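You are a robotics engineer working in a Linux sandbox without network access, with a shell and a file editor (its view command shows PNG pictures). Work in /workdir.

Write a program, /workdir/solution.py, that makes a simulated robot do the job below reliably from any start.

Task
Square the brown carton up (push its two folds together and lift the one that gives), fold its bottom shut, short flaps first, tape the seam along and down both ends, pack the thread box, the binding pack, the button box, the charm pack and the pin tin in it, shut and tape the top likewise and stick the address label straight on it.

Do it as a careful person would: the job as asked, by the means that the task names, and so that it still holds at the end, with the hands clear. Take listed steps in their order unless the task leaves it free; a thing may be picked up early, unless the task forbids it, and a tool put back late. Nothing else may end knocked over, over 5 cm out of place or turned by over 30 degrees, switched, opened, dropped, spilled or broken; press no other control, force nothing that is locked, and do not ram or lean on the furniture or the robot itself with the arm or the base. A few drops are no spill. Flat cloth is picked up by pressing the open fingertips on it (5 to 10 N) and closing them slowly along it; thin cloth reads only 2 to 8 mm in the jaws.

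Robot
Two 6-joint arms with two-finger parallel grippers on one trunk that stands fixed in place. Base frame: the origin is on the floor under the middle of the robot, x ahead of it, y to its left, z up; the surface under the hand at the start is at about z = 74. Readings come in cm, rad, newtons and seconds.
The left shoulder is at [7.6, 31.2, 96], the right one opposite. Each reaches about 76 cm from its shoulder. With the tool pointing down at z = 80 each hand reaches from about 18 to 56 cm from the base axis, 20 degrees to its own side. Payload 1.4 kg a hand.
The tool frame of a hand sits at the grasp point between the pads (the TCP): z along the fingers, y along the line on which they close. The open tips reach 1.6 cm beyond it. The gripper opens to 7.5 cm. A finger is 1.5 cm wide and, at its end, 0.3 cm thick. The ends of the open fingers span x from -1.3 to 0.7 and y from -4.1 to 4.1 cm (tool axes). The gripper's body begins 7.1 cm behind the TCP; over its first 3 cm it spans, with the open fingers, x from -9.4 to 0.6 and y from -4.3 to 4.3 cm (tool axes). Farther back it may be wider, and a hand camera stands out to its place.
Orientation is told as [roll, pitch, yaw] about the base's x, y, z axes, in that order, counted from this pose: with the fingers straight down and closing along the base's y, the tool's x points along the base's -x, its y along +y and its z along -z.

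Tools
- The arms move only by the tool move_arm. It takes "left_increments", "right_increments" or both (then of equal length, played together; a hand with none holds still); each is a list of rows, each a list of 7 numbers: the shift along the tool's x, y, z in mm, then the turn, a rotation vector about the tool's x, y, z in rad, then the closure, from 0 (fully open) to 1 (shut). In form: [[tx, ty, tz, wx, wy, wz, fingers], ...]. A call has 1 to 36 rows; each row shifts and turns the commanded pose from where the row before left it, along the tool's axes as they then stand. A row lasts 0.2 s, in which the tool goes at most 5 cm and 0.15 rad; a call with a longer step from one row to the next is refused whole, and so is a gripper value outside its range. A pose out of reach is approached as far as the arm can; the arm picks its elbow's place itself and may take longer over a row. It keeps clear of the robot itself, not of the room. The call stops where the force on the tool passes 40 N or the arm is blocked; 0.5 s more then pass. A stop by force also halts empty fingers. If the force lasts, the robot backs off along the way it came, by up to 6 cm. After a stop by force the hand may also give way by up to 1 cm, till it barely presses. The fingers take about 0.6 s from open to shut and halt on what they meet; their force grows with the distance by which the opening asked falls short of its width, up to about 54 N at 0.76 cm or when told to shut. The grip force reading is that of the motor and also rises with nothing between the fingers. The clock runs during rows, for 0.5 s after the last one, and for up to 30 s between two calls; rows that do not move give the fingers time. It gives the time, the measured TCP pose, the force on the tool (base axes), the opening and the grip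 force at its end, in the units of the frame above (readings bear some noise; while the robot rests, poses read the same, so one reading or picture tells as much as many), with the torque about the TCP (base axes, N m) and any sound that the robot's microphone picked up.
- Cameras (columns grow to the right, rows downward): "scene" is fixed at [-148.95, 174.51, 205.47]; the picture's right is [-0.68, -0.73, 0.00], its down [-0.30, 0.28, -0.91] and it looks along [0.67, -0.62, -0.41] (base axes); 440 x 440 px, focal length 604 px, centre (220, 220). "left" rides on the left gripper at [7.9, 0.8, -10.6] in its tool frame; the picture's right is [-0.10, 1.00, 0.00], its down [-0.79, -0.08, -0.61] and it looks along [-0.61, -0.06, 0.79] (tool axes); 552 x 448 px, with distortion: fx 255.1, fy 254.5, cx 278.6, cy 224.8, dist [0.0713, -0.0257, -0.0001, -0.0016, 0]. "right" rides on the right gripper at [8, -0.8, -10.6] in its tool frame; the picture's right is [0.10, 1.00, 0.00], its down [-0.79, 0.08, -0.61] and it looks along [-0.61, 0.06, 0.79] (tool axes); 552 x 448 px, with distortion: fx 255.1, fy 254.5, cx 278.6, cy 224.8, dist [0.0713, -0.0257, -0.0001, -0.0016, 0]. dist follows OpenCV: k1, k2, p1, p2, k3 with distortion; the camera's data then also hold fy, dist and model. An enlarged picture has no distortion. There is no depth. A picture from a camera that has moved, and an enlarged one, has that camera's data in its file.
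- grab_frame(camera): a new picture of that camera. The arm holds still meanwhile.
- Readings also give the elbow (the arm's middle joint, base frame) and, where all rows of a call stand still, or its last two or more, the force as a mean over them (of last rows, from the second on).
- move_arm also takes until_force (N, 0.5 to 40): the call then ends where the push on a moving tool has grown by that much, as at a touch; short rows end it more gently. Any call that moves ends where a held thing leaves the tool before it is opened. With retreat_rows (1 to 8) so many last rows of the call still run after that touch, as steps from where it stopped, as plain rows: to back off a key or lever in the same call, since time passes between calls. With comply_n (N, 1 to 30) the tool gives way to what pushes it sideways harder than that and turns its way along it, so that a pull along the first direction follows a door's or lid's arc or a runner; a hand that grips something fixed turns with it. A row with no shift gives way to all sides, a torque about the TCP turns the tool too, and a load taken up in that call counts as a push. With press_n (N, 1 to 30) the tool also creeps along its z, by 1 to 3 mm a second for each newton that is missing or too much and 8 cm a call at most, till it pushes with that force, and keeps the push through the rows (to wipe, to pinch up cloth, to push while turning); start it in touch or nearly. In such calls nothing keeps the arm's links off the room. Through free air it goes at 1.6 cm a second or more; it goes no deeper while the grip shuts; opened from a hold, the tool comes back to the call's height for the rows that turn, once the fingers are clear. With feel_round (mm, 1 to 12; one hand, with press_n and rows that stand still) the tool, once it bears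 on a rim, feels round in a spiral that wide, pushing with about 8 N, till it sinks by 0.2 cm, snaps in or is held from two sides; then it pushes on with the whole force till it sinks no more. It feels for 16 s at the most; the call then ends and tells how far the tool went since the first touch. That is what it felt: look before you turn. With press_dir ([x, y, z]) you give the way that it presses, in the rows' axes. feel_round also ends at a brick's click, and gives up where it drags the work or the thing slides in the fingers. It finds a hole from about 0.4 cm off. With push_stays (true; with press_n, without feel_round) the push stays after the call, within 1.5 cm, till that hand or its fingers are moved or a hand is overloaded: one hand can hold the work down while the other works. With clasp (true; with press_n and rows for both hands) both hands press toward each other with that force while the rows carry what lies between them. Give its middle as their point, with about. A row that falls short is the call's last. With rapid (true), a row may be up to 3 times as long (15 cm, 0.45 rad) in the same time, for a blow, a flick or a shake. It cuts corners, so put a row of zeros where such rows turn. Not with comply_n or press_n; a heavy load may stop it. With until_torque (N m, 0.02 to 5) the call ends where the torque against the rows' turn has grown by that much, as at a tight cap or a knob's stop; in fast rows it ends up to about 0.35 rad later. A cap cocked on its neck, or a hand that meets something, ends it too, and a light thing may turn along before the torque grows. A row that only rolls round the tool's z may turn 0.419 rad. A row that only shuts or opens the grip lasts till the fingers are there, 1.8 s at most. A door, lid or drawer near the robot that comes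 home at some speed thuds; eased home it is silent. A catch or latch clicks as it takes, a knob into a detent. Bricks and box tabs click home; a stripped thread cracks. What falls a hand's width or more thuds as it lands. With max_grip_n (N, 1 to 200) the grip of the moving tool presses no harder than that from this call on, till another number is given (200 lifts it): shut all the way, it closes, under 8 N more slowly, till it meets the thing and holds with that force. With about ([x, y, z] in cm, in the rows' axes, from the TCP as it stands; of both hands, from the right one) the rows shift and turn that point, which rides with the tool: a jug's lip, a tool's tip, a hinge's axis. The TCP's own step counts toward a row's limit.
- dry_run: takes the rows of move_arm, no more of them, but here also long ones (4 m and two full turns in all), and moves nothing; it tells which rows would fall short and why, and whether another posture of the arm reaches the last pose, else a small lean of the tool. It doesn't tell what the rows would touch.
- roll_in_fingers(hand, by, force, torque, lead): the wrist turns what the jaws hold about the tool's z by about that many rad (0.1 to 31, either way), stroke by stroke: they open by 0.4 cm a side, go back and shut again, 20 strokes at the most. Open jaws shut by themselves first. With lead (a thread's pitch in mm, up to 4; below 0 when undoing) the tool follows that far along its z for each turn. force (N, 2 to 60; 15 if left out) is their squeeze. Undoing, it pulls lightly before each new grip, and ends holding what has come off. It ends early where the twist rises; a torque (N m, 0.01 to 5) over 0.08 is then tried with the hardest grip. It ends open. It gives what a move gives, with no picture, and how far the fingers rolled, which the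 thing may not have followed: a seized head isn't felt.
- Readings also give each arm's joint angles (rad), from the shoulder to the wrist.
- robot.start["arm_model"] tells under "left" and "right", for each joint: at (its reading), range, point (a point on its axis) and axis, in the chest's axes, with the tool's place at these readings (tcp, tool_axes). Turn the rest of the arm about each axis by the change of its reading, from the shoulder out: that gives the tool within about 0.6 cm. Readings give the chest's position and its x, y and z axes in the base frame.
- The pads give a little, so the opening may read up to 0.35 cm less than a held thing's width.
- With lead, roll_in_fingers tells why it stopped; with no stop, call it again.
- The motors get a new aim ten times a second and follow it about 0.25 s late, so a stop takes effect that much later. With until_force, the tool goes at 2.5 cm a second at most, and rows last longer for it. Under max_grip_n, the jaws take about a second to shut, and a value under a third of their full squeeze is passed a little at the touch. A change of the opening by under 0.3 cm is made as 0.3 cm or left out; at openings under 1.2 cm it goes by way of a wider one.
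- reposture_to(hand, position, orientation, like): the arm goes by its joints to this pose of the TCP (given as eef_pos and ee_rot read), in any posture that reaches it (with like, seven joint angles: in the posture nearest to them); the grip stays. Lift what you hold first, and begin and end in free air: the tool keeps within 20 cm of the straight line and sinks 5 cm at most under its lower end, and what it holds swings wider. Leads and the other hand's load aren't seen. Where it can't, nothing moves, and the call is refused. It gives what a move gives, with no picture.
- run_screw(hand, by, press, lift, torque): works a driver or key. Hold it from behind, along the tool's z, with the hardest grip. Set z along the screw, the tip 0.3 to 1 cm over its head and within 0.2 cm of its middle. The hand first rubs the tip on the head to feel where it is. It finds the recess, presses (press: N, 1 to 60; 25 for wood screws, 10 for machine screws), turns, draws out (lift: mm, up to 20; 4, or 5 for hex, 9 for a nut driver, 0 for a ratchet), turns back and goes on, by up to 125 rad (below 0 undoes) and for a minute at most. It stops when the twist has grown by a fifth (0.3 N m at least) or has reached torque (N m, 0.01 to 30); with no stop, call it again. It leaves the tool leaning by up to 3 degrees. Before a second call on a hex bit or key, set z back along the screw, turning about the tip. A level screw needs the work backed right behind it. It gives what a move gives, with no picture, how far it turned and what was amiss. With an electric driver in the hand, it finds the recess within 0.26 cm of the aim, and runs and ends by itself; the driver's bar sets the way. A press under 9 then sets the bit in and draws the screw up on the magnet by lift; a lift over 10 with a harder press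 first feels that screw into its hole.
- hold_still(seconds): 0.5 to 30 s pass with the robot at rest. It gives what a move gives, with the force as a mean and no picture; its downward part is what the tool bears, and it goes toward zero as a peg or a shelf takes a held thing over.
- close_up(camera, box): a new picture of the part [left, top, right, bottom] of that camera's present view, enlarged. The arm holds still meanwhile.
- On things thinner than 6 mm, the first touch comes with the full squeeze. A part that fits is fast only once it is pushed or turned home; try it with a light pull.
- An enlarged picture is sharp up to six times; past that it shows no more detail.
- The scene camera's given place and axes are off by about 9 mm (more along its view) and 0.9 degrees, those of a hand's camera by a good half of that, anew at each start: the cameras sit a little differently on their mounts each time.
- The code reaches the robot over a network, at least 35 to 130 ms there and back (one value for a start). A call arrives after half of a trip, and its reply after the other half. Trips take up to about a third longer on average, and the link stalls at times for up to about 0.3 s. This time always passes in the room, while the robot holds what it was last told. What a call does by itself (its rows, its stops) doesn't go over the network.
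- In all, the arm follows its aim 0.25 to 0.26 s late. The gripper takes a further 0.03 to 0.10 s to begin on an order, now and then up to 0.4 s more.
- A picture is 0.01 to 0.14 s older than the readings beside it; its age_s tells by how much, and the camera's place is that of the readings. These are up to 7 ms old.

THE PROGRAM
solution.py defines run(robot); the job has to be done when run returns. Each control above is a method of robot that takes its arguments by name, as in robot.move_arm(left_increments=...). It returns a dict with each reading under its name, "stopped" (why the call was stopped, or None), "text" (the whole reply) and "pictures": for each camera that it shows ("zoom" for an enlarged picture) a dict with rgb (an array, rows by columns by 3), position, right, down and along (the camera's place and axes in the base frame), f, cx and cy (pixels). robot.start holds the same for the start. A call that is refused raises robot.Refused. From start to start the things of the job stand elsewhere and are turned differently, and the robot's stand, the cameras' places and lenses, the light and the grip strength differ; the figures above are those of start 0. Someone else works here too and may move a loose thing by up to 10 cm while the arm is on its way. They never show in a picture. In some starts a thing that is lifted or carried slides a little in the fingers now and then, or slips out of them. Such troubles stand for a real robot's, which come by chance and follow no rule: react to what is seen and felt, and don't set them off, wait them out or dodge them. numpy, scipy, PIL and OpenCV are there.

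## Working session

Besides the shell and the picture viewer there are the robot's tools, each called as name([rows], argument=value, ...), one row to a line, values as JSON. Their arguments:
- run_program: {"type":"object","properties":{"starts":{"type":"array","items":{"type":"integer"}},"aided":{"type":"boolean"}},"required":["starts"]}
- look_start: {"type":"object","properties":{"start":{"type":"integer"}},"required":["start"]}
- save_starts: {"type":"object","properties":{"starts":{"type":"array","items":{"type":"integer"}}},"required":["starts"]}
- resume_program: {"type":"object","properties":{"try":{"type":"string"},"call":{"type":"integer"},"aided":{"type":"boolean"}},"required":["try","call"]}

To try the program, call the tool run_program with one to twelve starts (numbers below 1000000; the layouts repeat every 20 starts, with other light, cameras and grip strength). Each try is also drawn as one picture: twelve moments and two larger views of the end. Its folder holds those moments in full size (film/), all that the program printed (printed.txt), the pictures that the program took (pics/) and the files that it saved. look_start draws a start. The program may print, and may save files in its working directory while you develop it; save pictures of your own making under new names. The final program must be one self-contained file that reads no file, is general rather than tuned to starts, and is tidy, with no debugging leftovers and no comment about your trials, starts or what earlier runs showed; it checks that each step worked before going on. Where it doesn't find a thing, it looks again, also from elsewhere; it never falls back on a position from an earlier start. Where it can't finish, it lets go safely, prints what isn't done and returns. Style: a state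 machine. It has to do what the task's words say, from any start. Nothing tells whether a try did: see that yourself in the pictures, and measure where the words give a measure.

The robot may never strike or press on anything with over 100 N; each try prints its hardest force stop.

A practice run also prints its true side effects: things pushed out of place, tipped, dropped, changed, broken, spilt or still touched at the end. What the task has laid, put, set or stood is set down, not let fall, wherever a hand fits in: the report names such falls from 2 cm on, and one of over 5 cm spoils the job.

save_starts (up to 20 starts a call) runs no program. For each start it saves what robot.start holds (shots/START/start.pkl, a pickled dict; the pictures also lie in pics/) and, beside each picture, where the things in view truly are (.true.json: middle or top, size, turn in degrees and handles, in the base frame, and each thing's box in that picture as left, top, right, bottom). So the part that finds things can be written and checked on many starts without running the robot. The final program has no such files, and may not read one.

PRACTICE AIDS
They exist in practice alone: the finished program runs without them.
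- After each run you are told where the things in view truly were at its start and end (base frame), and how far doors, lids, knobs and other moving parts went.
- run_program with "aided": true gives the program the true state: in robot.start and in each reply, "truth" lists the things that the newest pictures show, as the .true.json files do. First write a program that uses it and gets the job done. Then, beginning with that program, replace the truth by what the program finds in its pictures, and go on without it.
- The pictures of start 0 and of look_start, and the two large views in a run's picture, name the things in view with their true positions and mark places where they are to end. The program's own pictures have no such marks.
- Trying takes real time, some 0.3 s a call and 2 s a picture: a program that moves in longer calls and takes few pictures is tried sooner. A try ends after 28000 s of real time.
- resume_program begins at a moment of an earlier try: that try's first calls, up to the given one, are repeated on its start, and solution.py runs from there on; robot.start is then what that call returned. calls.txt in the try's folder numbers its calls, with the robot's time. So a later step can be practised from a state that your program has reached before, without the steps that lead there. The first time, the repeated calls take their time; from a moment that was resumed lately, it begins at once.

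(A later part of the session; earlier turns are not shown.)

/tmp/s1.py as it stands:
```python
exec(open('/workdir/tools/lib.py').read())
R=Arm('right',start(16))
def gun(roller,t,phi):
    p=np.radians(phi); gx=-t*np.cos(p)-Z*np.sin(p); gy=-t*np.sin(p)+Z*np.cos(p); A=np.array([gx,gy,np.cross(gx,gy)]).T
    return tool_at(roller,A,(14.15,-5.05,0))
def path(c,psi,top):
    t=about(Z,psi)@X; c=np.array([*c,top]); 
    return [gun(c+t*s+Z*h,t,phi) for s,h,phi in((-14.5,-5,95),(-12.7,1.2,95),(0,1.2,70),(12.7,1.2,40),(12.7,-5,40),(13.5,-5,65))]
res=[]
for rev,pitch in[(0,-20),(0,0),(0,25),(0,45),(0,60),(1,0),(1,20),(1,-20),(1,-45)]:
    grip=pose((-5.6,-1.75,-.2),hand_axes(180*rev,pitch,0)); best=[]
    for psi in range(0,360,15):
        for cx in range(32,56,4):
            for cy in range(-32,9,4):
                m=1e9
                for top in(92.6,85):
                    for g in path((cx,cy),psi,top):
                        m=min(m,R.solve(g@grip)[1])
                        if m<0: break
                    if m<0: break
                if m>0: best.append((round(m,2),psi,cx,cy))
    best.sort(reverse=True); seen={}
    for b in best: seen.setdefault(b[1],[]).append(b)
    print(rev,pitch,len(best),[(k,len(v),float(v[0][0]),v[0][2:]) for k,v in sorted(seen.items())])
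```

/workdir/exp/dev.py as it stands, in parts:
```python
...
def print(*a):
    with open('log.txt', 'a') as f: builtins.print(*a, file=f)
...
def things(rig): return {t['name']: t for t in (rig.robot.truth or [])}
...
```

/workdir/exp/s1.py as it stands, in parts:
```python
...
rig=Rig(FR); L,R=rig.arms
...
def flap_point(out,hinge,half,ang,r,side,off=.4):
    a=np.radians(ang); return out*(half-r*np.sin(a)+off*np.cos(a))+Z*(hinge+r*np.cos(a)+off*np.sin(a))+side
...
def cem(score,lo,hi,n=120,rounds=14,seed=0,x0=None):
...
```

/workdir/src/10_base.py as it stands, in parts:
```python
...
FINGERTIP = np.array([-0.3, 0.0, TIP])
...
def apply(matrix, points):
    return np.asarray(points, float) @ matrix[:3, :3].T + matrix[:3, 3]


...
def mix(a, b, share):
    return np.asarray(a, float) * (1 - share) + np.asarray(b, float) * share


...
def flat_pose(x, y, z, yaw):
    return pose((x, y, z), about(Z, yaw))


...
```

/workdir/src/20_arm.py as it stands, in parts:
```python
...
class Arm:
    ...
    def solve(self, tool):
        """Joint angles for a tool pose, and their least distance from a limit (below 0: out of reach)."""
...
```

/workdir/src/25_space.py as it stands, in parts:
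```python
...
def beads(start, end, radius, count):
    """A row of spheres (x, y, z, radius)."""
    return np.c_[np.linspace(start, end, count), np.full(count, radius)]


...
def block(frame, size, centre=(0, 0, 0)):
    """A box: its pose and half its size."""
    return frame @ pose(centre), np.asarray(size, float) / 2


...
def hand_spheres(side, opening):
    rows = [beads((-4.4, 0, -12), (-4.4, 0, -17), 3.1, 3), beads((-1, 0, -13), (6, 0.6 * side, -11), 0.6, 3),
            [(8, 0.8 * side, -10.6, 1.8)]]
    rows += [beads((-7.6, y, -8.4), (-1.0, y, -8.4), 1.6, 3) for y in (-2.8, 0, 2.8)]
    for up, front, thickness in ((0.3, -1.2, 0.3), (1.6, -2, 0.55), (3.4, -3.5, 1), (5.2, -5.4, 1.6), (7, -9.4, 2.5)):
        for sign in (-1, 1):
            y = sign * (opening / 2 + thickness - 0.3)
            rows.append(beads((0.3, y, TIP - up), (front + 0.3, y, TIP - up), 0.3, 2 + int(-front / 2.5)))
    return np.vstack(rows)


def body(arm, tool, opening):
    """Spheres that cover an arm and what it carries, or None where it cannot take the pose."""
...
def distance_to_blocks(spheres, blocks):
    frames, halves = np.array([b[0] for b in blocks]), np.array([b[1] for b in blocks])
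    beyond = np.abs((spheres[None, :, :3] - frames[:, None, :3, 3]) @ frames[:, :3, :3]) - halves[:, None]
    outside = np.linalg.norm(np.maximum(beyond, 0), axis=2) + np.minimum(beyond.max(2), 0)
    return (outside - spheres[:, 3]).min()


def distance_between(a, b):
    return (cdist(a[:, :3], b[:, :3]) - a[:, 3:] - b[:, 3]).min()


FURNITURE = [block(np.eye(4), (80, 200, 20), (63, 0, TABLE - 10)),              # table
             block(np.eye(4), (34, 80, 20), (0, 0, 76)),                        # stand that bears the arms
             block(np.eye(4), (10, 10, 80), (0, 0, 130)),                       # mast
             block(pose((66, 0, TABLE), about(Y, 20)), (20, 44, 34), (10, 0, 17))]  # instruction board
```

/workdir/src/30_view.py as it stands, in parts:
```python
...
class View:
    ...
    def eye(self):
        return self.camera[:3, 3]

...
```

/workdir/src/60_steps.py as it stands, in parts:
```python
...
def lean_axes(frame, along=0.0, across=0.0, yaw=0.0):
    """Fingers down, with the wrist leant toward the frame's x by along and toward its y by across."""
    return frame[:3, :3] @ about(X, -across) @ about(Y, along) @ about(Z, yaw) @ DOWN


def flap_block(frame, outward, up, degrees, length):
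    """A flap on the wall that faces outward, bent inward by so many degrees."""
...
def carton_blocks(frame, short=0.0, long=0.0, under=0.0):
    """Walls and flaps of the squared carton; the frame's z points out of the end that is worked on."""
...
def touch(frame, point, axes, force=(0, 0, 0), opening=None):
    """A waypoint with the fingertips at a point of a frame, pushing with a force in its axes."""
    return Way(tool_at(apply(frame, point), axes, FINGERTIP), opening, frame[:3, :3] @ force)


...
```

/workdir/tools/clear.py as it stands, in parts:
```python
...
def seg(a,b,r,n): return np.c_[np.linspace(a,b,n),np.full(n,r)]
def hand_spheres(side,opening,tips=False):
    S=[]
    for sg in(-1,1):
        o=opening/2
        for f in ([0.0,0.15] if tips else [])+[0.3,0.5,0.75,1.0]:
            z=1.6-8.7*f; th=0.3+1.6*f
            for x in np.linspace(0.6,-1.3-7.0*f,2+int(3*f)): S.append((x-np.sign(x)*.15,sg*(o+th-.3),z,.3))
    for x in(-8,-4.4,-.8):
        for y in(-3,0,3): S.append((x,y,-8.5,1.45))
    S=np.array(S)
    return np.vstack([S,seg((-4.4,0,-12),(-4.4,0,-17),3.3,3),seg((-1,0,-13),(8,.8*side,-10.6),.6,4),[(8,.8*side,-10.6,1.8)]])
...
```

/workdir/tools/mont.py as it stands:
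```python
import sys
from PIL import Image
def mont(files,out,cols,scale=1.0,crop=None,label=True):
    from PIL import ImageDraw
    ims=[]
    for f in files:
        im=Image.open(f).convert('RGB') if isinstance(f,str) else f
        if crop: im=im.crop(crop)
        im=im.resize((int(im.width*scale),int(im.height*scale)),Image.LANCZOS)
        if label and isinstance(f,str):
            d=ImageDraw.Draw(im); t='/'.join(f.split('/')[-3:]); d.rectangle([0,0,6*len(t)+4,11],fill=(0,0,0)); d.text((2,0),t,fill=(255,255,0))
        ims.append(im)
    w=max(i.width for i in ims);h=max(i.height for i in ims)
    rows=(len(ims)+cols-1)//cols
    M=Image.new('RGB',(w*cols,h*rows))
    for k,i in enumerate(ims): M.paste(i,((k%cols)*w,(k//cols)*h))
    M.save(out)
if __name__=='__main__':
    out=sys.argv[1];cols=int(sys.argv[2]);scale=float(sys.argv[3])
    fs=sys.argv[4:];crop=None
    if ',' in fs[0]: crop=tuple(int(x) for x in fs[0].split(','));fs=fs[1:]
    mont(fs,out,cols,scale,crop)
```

View /workdir/v/a.png

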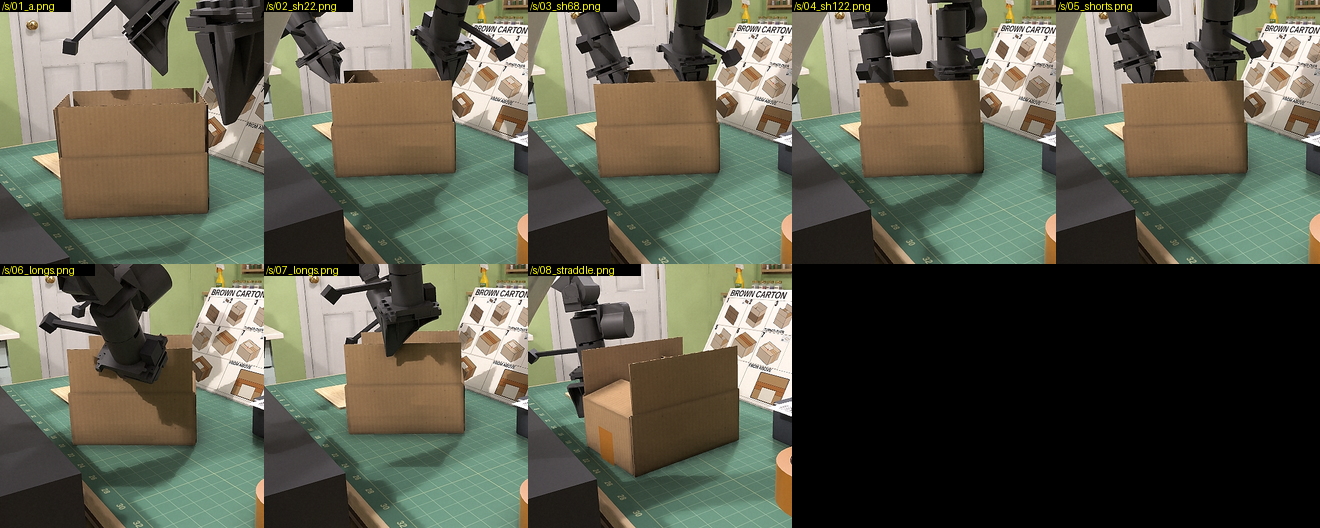

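```bash
cd /workdir
sed -i 's/\[(8, 0.8 \* side, -10.6, 1.8)\]\]/[(8.9, 0.8 * side, -11.6, 2.1)]]/' src/25_space.py; grep -n "11.6" src/25_space.py; cat exp/s13.py exp/s14.py; sed -i 's/^def hand_spheres(side,opening,tips=False)/def hand_spheres_old(side,opening,tips=False)/' tools/clear.py; cat tools/clear.py | grep -n "def hand"
```

```text
22:            [(8.9, 0.8 * side, -11.6, 2.1)]]
exec(open('/workdir/exp/s1.py').read())
rig.things.pop('gun'); rig.things['feeder']=[block(np.eye(4),(17,15,7.6),(60.3,-31,77.8))]
ROOMB=FURNITURE+[b for v in rig.things.values() for b in v]
Ks=[(flat_pose(*STATION[:2],87.1,STATION[2]),0),(flat_pose(*STATION[:2],79.5,STATION[2]),90)]
def cam(way,arm):
    c=apply(way.tool,(8,.8*arm.side,-10.6)); return max(c[0]-22,c[2]-90)/2
def sp(out,ang,r,off=.4): return flap_point(out,4.7,11.675,ang,r,0,off)
def score(p,show=False):
    out=[]; P={L:(p[0:3],p[3:6]),R:(p[6:9],p[9:12])}
    for K,u in Ks:
        for a,r in((0,6.3),(45,6.3),(90,5.8),(135,5.5)):
            B=carton_blocks(K,a,0,u); S={}
            for arm in(L,R):
                w=touch(K,sp(arm.side*X,a,r)+p[12]*Y,lean_axes(K,*mix(*P[arm],a/135))); c,S[arm]=check(arm,w,B); out+=[c,cam(w,arm)]
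            if S[L] is not None and S[R] is not None: out.append(distance_between(S[L],S[R])/2)
            else: out.append(-3)
    if show: print(np.round(out,1).reshape(-1,5).T)
    return min(min(out),1.2)-.002*(abs(p[2]-p[5])+abs(p[8]-p[11]))-.003*(abs(p[0]-30)+abs(p[6]+30)+abs(p[1])+abs(p[7])+abs(p[4])+abs(p[10]))-.02*abs(p[12])
if __name__=='__main__':
  for seed,(yl,yr) in enumerate(((-90,-90),(-90,-180),(180,-180),(180,-90))):
    v,p=cem(score,[10,-25,yl-45,-10,-20,yl-45,-45,-15,yr-45,-25,-15,yr-45,-4],[45,25,yl+45,25,20,yl+45,-5,35,yr+45,10,25,yr+45,4],n=90,rounds=16,seed=seed); print(round(v,2),p); score(p,True)
import sys
exec(open('/workdir/exp/s13.py').read().split("if __name__")[0]); shorts_score=score
def fp(out,ang,r,off=.4): return flap_point(out,5.1,8.175,ang,r,0,off)
def blocks(K,near,far,under):
    b=carton_blocks(K,88,0,under); b[3]=flap_block(K,-Y,Z,far,22.7); b[9]=flap_block(K,Y,Z,near,22.7); return b
def long_score(mover,stopper,h,other):
    o=-mover.side*Y
    def score(p,show=False):
        out=[]
        for K,u in Ks:
            bl=lambda a: blocks(K,*((a,other) if mover is R else (other,a)),u)
            wl=touch(K,-o*8.65+h*Z+p[6]*X,lean_axes(K,*p[7:10])); cl,SL=check(stopper,wl,bl(0)); out+=[cl,cam(wl,stopper)]
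            for a,r in((0,6.8),(45,6.7),(92,5.8)):
                w=touch(K,fp(o,a,r)+p[6]*X,lean_axes(K,*mix(p[:3],p[3:6],a/92))); c,S=check(mover,w,bl(a)); out+=[min(c,cam(w,mover))]
                out.append(distance_between(S,SL)/2 if S is not None and SL is not None else -3)
        if show: print(np.round(out,1))
        return min(min(out),1.4)-.003*(np.hypot(p[0],p[1]+25*mover.side)+np.hypot(p[3],p[4]+5*mover.side))-.03*abs(p[6])-.002*abs(p[2]-p[5])-.002*abs(p[8]+35*stopper.side)
    return score
if sys.argv[1]=='a':
  for seed in range(2):
    v,p=cem(shorts_score,[10,-25,-135,-10,-20,-135,-45,-15,-120,-25,-15,-120,-4],[45,25,-45,25,20,-45,-5,40,-30,10,25,-30,4],n=100,rounds=22,seed=seed); print('shorts',round(v,2),p); shorts_score(p,True)
else:
  for seed in range(2):
    sc=long_score(L,R,8.6,0); v,p=cem(sc,[-10,-55,140,-10,-30,140,-5,-30,10,-210],[50,0,220,50,20,220,7,30,55,-140],n=80,rounds=16,seed=seed); print('far',round(v,2),p); sc(p,True)
    sc=long_score(R,L,4.2,52); v,p=cem(sc,[-30,0,-210,-30,-20,-210,-5,-10,-55,140],[30,55,-140,30,30,-140,7,50,-10,220],n=80,rounds=16,seed=seed); print('near',round(v,2),p); sc(p,True)
4:def hand_spheres_old(side,opening,tips=False):
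```

```bash
cd /workdir; D=runs/046_start16; sed -n 2,4p $D/log.txt | cut -c150-330; python3 tools/mont.py v/a.png 3 1.0 $D/s/03* $D/s/04* $D/s/05*; grep -h "sh135\|shorts" runs/038*/log.txt | cut -c1-300
```

```text
 rtf=62 rw=88 |l e[ 0.2 -0.  -0.2] F[-3.  3.  3.] o0.0 |r e[-0.1 -0.3  0.2] F[-1. -3.  5.] o0.0
89 rtf=87 rw=88 |l e[-0.4  0.2 -0.1] F[ 2. -2.  2.] o0.0 |r e[ 0.  -0.2  2.8] F[-4.  2. 18.] o0.0
89 rtf=55 rw=88 |l e[-0.1  0.  -0.2] F[ 1. -2.  0.] o0.0 |r e[ 0.2 -0.1 -0.5] F[-1.  1. -0.] o0.0
[66 t=116.9] sh135: carton [38.0, -15.1, 87.1] yaw -36.0 tilt 90; fbf=-1 ftf=0 lbf=146 ltf=0 lw=88 rbf=140 rtf=0 rw=88 |l e[-0.6  0.7 -0.5] F[-1.  1.  1.] o0.0 |r e[ 0.5 -0.3  0.1] F[2. 3. 3.] o0.0
[69 t=126.0] shorts: carton [37.9, -15.1, 87.1] yaw -36.0 tilt 90; bbf=-1 bw=91 fbf=-1 lbf=87 ltf=0 lw=88 rbf=84 rw=88 |l e[ 0.1  0.  -0.3] F[-0.  0. -0.] o0.0 |r e[-0.2  0.1 -0.2] F[-2. -0. -1.] o0.0
```

View /workdir/v/a.png

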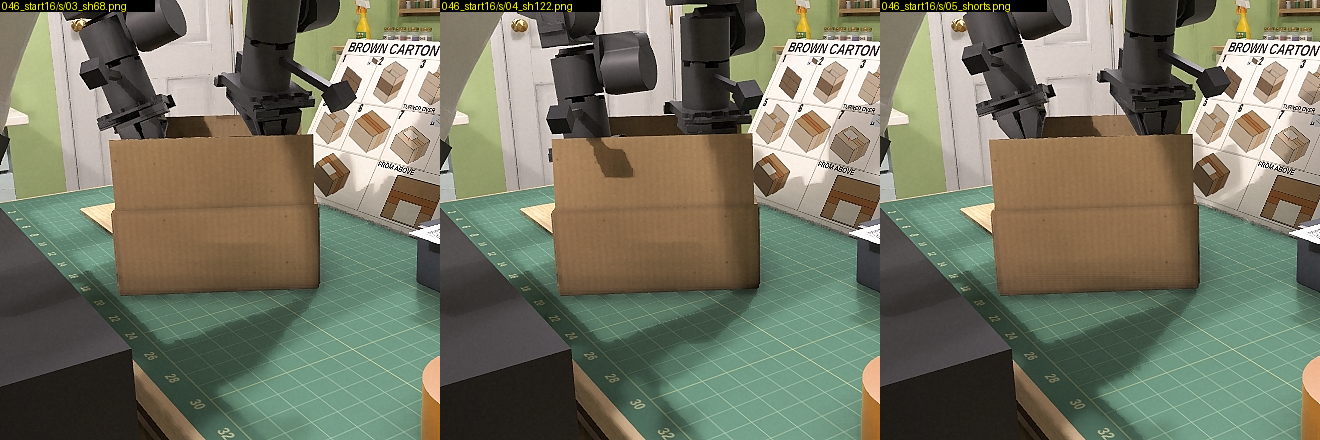

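```bash
cd /workdir; python3 - <<'E'
s=open('src/25_space.py').read()
s=s.replace("""    rows += [beads((-7.6, y, -8.4), (-1.0, y, -8.4), 1.6, 3) for y in (-2.8, 0, 2.8)]
""","""    rows += [beads((-7.8, y, -8.0), (-1.0, y, -8.0), 1.6, 3) for y in (-2.7, 0, 2.7)]
    rows += [beads((x, y, -6.8), (x, y, -8.6), 0.4, 2) for x in (-9, 0.2) for y in (-3.9, 3.9)]
""")
open('src/25_space.py','w').write(s)
E
cat > exp/s19.py <<'E'
import sys
exec(open('/workdir/exp/s1.py').read())
rig.things.pop('gun'); rig.things.pop('items'); rig.things['feeder']=[block(np.eye(4),(17,15,7.6),(60.3,-31,77.8))]
ROOMB=FURNITURE+[b for v in rig.things.values() for b in v]
Ks=[(flat_pose(44,-8.8,87.1,145),0),(flat_pose(42.8,-7.2,79.2,150),90)]
def cam(way,arm):
    c=apply(way.tool,(8,.8*arm.side,-10.6)); return max(c[0]-22,c[2]-90)/2
def sp(out,ang,r,off=.4): return flap_point(out,4.7,11.675,ang,r,0,off)
def knots(p,a): return np.array([np.interp(a,(0,70,135),p[i::3][:3]) for i in range(3)])
AS=((0,6.5),(25,6.5),(50,6.3),(70,6.1),(85,5.9),(100,5.7),(118,5.6),(138,5.5))
BS={(i,a):carton_blocks(K,a,0,u) for i,(K,u) in enumerate(Ks) for a,r in AS}
def one(arm,p):
    out=[];SS=[]
    for i,(K,u) in enumerate(Ks):
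        for a,r in AS:
            B=BS[i,a]; w=touch(K,sp(arm.side*X,a,r)+p[9]*Y,lean_axes(K,*knots(p,a))); S=body(arm,w.tool,0); m=arm.solve(w.tool)[1]
            if S is None: out.append(-3+m*10); SS.append(None); continue
            own=B[2] if arm is R else B[8]; rest=[b for b in B if b is not own]; d=np.linalg.norm(S[:,:3]-apply(w.tool,FINGERTIP),axis=1)
            out.append(min(m*12,distance_to_blocks(S,ROOMB)/1.5,distance_to_blocks(S,rest),distance_to_blocks(S[d>2.6],[own])*4,cam(w,arm)*2)); SS.append(S)
    return out,SS
def pen(p,arm): return .003*(abs(p[0]-28*arm.side)+abs(p[1])+abs(p[6])+abs(p[7]))+.002*(abs(p[2]-p[5])+abs(p[5]-p[8]))
def both(p,show=False):
    a,SA=one(L,p[:10]); b,SB=one(R,p[10:]); c=[-3 if x is None or y is None else distance_between(x,y)/1.5 for x,y in zip(SA,SB)]
    if show: print(np.round([a,b,c],1))
    return min(min(a+b+c),2.2)-pen(p,L)-pen(p[10:],R)
yl,yr=int(sys.argv[1]),int(sys.argv[2]); best=[]
for arm,y in((L,yl),(R,yr)):
    s=arm.side; lo=[min(12*s,45*s),-25,y-45,min(-5*s,35*s),-20,y-35,-25,-20,y-30,-4.5]; hi=[max(12*s,45*s),35,y+45,max(-5*s,35*s),25,y+35,25,20,y+30,4.5]
    v,p=cem(lambda p:min(min(one(arm,p)[0]),2.4)-pen(p,arm),lo,hi,n=70,rounds=16); print(arm.name,round(v,2),p); best.append((p,lo,hi))
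v,p=cem(both,best[0][1]+best[1][1],best[0][2]+best[1][2],n=70,rounds=22,x0=np.r_[best[0][0],best[1][0]]); print(yl,yr,round(v,2),p[:10],p[10:]); both(p,True)
E
(python3 exp/s19.py -90 -90 > /tmp/a.txt; python3 exp/s19.py 180 -180 >> /tmp/a.txt) & (python3 exp/s19.py -90 -180 > /tmp/b.txt;  python3 exp/s19.py 180 -90 >> /tmp/b.txt); wait; cat /tmp/a.txt /tmp/b.txt
```

```text
left 1.18 [  13.6   -2.3 -124.4    6.5   -8.7 -109.9   10.3   -2.6 -112.3    4.5]
right 0.58 [-12.8  35.  -99.4   5.   20.9 -58.5 -14.3  11.3 -79.6   1.4]
-90 -90 0.76 [  19.2   -5.8 -123.4   13.4   -2.3  -97.6    9.5   -0.9 -119.2    4.2] [-12.8  33.4 -78.2  -3.9  24.8 -80.3 -11.6   8.7 -67.8   1.8]
[[ 3.2  3.   2.9  2.6  2.2  2.   1.2  1.2  3.2  3.   2.9  2.6  2.2  2.   1.2  1.2]
 [ 1.5  3.   2.5  1.7  1.4  1.3  1.2  1.2  3.   3.   2.5  1.7  1.4  1.3  1.2  1.2]
 [10.2  6.7  4.2  3.   1.9  1.5  1.5  2.5 10.2  6.7  4.2  3.   1.9  1.5  1.5  2.5]]
left 2.31 [ 31.8   2.3 199.5  31.5  18.8 185.4   6.6   7.7 184.8  -1.4]
right -0.57 [ -12.2   34.7 -216.2   -3.1   24.6 -173.9  -15.3   20.  -177.7   -0.3]
180 -180 -0.59 [ 29.8   1.2 203.3  33.5  13.3 196.1   5.8   8.5 204.8   0.1] [ -13.    32.3 -207.8   -9.4   24.  -177.8  -14.7   14.7 -175.3   -0.8]
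[[ 5.9  5.6  3.4  2.   1.9  1.8  2.   2.   5.9  5.6  3.4  2.   1.9  1.8  2.   2. ]
 [ 1.   2.2  1.8  1.4  1.1  1.4  0.8 -0.2  3.6  3.1  1.8  1.4  1.1  1.4  0.8 -0.2]
 [ 8.6  4.5  1.6  0.4 -0.2 -0.1  0.5  0.1  8.6  4.5  1.6  0.4 -0.2 -0.1  0.5 -0. ]]
left 1.18 [  13.6   -2.3 -124.4    6.5   -8.7 -109.9   10.3   -2.6 -112.3    4.5]
right -0.57 [ -12.2   34.7 -216.2   -3.1   24.6 -173.9  -15.3   20.  -177.7   -0.3]
-90 -180 -0.6 [  16.3   -0.3 -127.5    8.2   -5.8 -116.5    8.     1.4 -115.4    4.3] [ -13.4   34.4 -207.2   -5.8   22.  -179.2  -15.5   20.  -179.7   -1.1]
[[ 3.1  2.7  1.9  1.6  1.8  1.5  1.2  0.8  3.1  2.8  2.8  2.   1.8  1.5  1.2  0.8]
 [ 1.6  2.8  2.   1.9  1.4  1.4  0.6 -0.2  3.4  3.   2.   1.9  1.4  1.4  0.6 -0.2]
 [ 7.6  3.4  1.6  0.4  0.5  1.   0.8  1.4  7.7  3.4  1.4  0.4  0.5  0.9  0.7  1.3]]
left 2.31 [ 31.8   2.3 199.5  31.5  18.8 185.4   6.6   7.7 184.8  -1.4]
right 0.58 [-12.8  35.  -99.4   5.   20.9 -58.5 -14.3  11.3 -79.6   1.4]
180 -90 0.8 [ 28.3   3.8 190.8  33.9  25.  191.4   8.7  17.2 191.8  -0.8] [-12.7  33.  -77.9  -3.3  20.9 -77.7 -12.2   8.3 -70.8   2. ]
[[ 5.9  5.3  2.7  1.2  1.2  1.3  1.4  1.7  5.9  5.3  2.7  1.2  1.2  1.3  1.4  1.7]
 [ 1.4  2.9  2.7  2.   1.6  1.6  1.1  1.1  3.   3.   2.7  2.   1.6  1.6  1.1  1.1]
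 [10.2  6.5  3.7  2.5  1.7  1.4  1.5  1.4 10.2  6.5  3.7  2.5  1.7  1.4  1.5  2.4]]
```

```bash
cd /workdir; cat > exp/s20.py <<'E'
import sys
exec(open('/workdir/exp/s19.py').read().split("AS=")[0])
def bl(K,u,near,far):
    b=carton_blocks(K,near,0,u); b[2]=flap_block(K,-X,Z,far,15.7); return b
def one(arm,sign,steps,lean,y,other):
    out=[];SS=[]
    for i,(K,u) in enumerate(Ks):
        for k,(a,r) in enumerate(steps):
            o=a if other is None else other; B=bl(K,u,*((a,o) if sign>0 else (o,a))); own=B[8] if sign>0 else B[2]
            w=touch(K,sp(sign*X,a,r)+y*Y,lean_axes(K,*mix(lean[:3],lean[3:6],(a-steps[0][0])/(steps[-1][0]-steps[0][0])))); S=body(arm,w.tool,0); m=arm.solve(w.tool)[1]
            if S is None: out.append(-3+m*10); SS.append(None); continue
            rest=[b for b in B if b is not own]; d=np.linalg.norm(S[:,:3]-apply(w.tool,FINGERTIP),axis=1)
            out.append(min(m*12,distance_to_blocks(S,ROOMB)/1.5,distance_to_blocks(S,rest),distance_to_blocks(S[d>2.6],[own])*4+1,cam(w,arm)*2)); SS.append(S)
    return out,SS
S1=((0,6.5),(25,6.5),(50,6.3),(72,6.1)); S2=((72,6.1),(90,5.8),(115,5.6),(140,5.5)); S3=((50,6.3),(70,6.1),(90,5.8),(115,5.6),(140,5.5))
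def both(p,show=False):
    a,SA=one(L,1,S1,p[:6],p[6],None); b,SB=one(R,-1,S1,p[7:13],p[13],None); c=[-3 if x is None or y is None else distance_between(x,y)/1.5 for x,y in zip(SA,SB)]
    if show: print(np.round([a,b,c],1))
    return min(min(a+b+c),2.6)-.004*(abs(p[0]-30)+abs(p[1])+abs(p[7]+28)+abs(p[8])+abs(p[4])+abs(p[11])+abs(p[2]-p[5])+abs(p[9]-p[12]))-.04*abs(p[6]-p[13])
if sys.argv[1]=='a':
  for yr in(-70,-170):
    v,p=cem(both,[15,-20,150,0,-20,150,-3,-40,-10,yr-40,-30,-10,yr-40,-3],[45,20,210,35,20,210,3,-12,45,yr+40,5,35,yr+40,3],n=80,rounds=24); print('both',round(v,2),p[:7],p[7:]); both(p,True)
else:
  for name,sign,st,o in(('near',1,S2,45),('far',-1,S3,88)):
    f=lambda p:min(min(one(L,sign,st,p[:6],p[6],o)[0]),3)-.004*(abs(p[1])+abs(p[4])+abs(p[2]-180)+abs(p[5]-180)+abs(p[0]-15*sign)+abs(p[3]+25*sign))-.05*abs(p[6])
    v,p=cem(f,[-10,-20,150,-25,-20,150,-2],[45,20,210,45,20,210,2],n=70,rounds=20); print(name,round(v,2),p); print(np.round(one(L,sign,st,p[:6],p[6],o)[0],1))
E
python3 exp/s20.py a > /tmp/a.txt & python3 exp/s20.py b > /tmp/b.txt; wait; cat /tmp/a.txt /tmp/b.txt
```

```text
both 2.24 [ 29.4  12.3 169.1  32.3  -6.6 169.2   0.7] [ -12.1   39.4 -103.8   -0.5   14.3 -103.9    0.8]
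[[5.2 5.4 4.2 3.7 5.2 5.4 4.2 3.7]
 [3.  3.1 3.1 2.9 3.6 3.8 3.7 3.1]
 [7.7 7.  4.6 2.9 7.1 7.4 4.6 2.9]]
both 1.93 [ 29.   11.4 150.2  24.5   5.2 203.   -2.3] [ -13.7   45.  -144.     0.4   15.6 -154.2   -1.3]
[[5.3 5.1 4.1 2.7 5.3 5.1 4.1 2.7]
 [2.7 2.6 2.8 3.  3.7 2.6 2.8 3.2]
 [9.6 6.5 3.5 2.6 8.5 6.5 3.5 2.6]]
near 2.23 [ 27.3  -1.  168.3   2.8 -13.6 177.9   1.5]
[2.6 2.9 2.9 2.6 2.6 2.9 2.9 2.6]
far -0.17 [ 42.5  -0.1 183.1  35.3   6.6 153.4  -1.4]
[2.8 2.4 2.3 1.3 0.3 2.8 2.4 2.3 1.3 0.3]
```

```bash
cd /workdir; ls; ls src exp tools; wc -l src/* exp/common.py exp/dev.py
```

```text
exp
pics
runs
shots
solution.py
src
start0
tools
v
exp:
common.py
core0.py
dev.py
e1.py
e10.py
e11.py
e12.py
e13.py
e14.py
e15.py
e16.py
e17.py
e18.py
e19.py
e2.py
e20.py
e21.py
e22.py
e23.py
e24.py
e25.py
e3.py
e4.py
e5.py
e6.py
e7.py
e8.py
e9.py
fitcal.py
fitcal2.py
grid0.py
kin0.py
s1.py
s10.py
s11.py
s12.py
s13.py
s14.py
s15.py
s16.py
s17.py
s18.py
s19.py
s2.py
s20.py
s3.py
s4.py
s5.py
s9.py

src:
10_base.py
20_arm.py
25_space.py
30_view.py
40_rig.py
60_steps.py
62_gun.py

tools:
b.sh
build.py
clear.py
dry.py
last.sh
leg.py
lib.py
mont.py
ortho.py
  109 src/10_base.py
  147 src/20_arm.py
   65 src/25_space.py
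  209 src/30_view.py
  182 src/40_rig.py
   50 src/60_steps.py
   25 src/62_gun.py
  241 exp/common.py
   61 exp/dev.py
 1089 total
```

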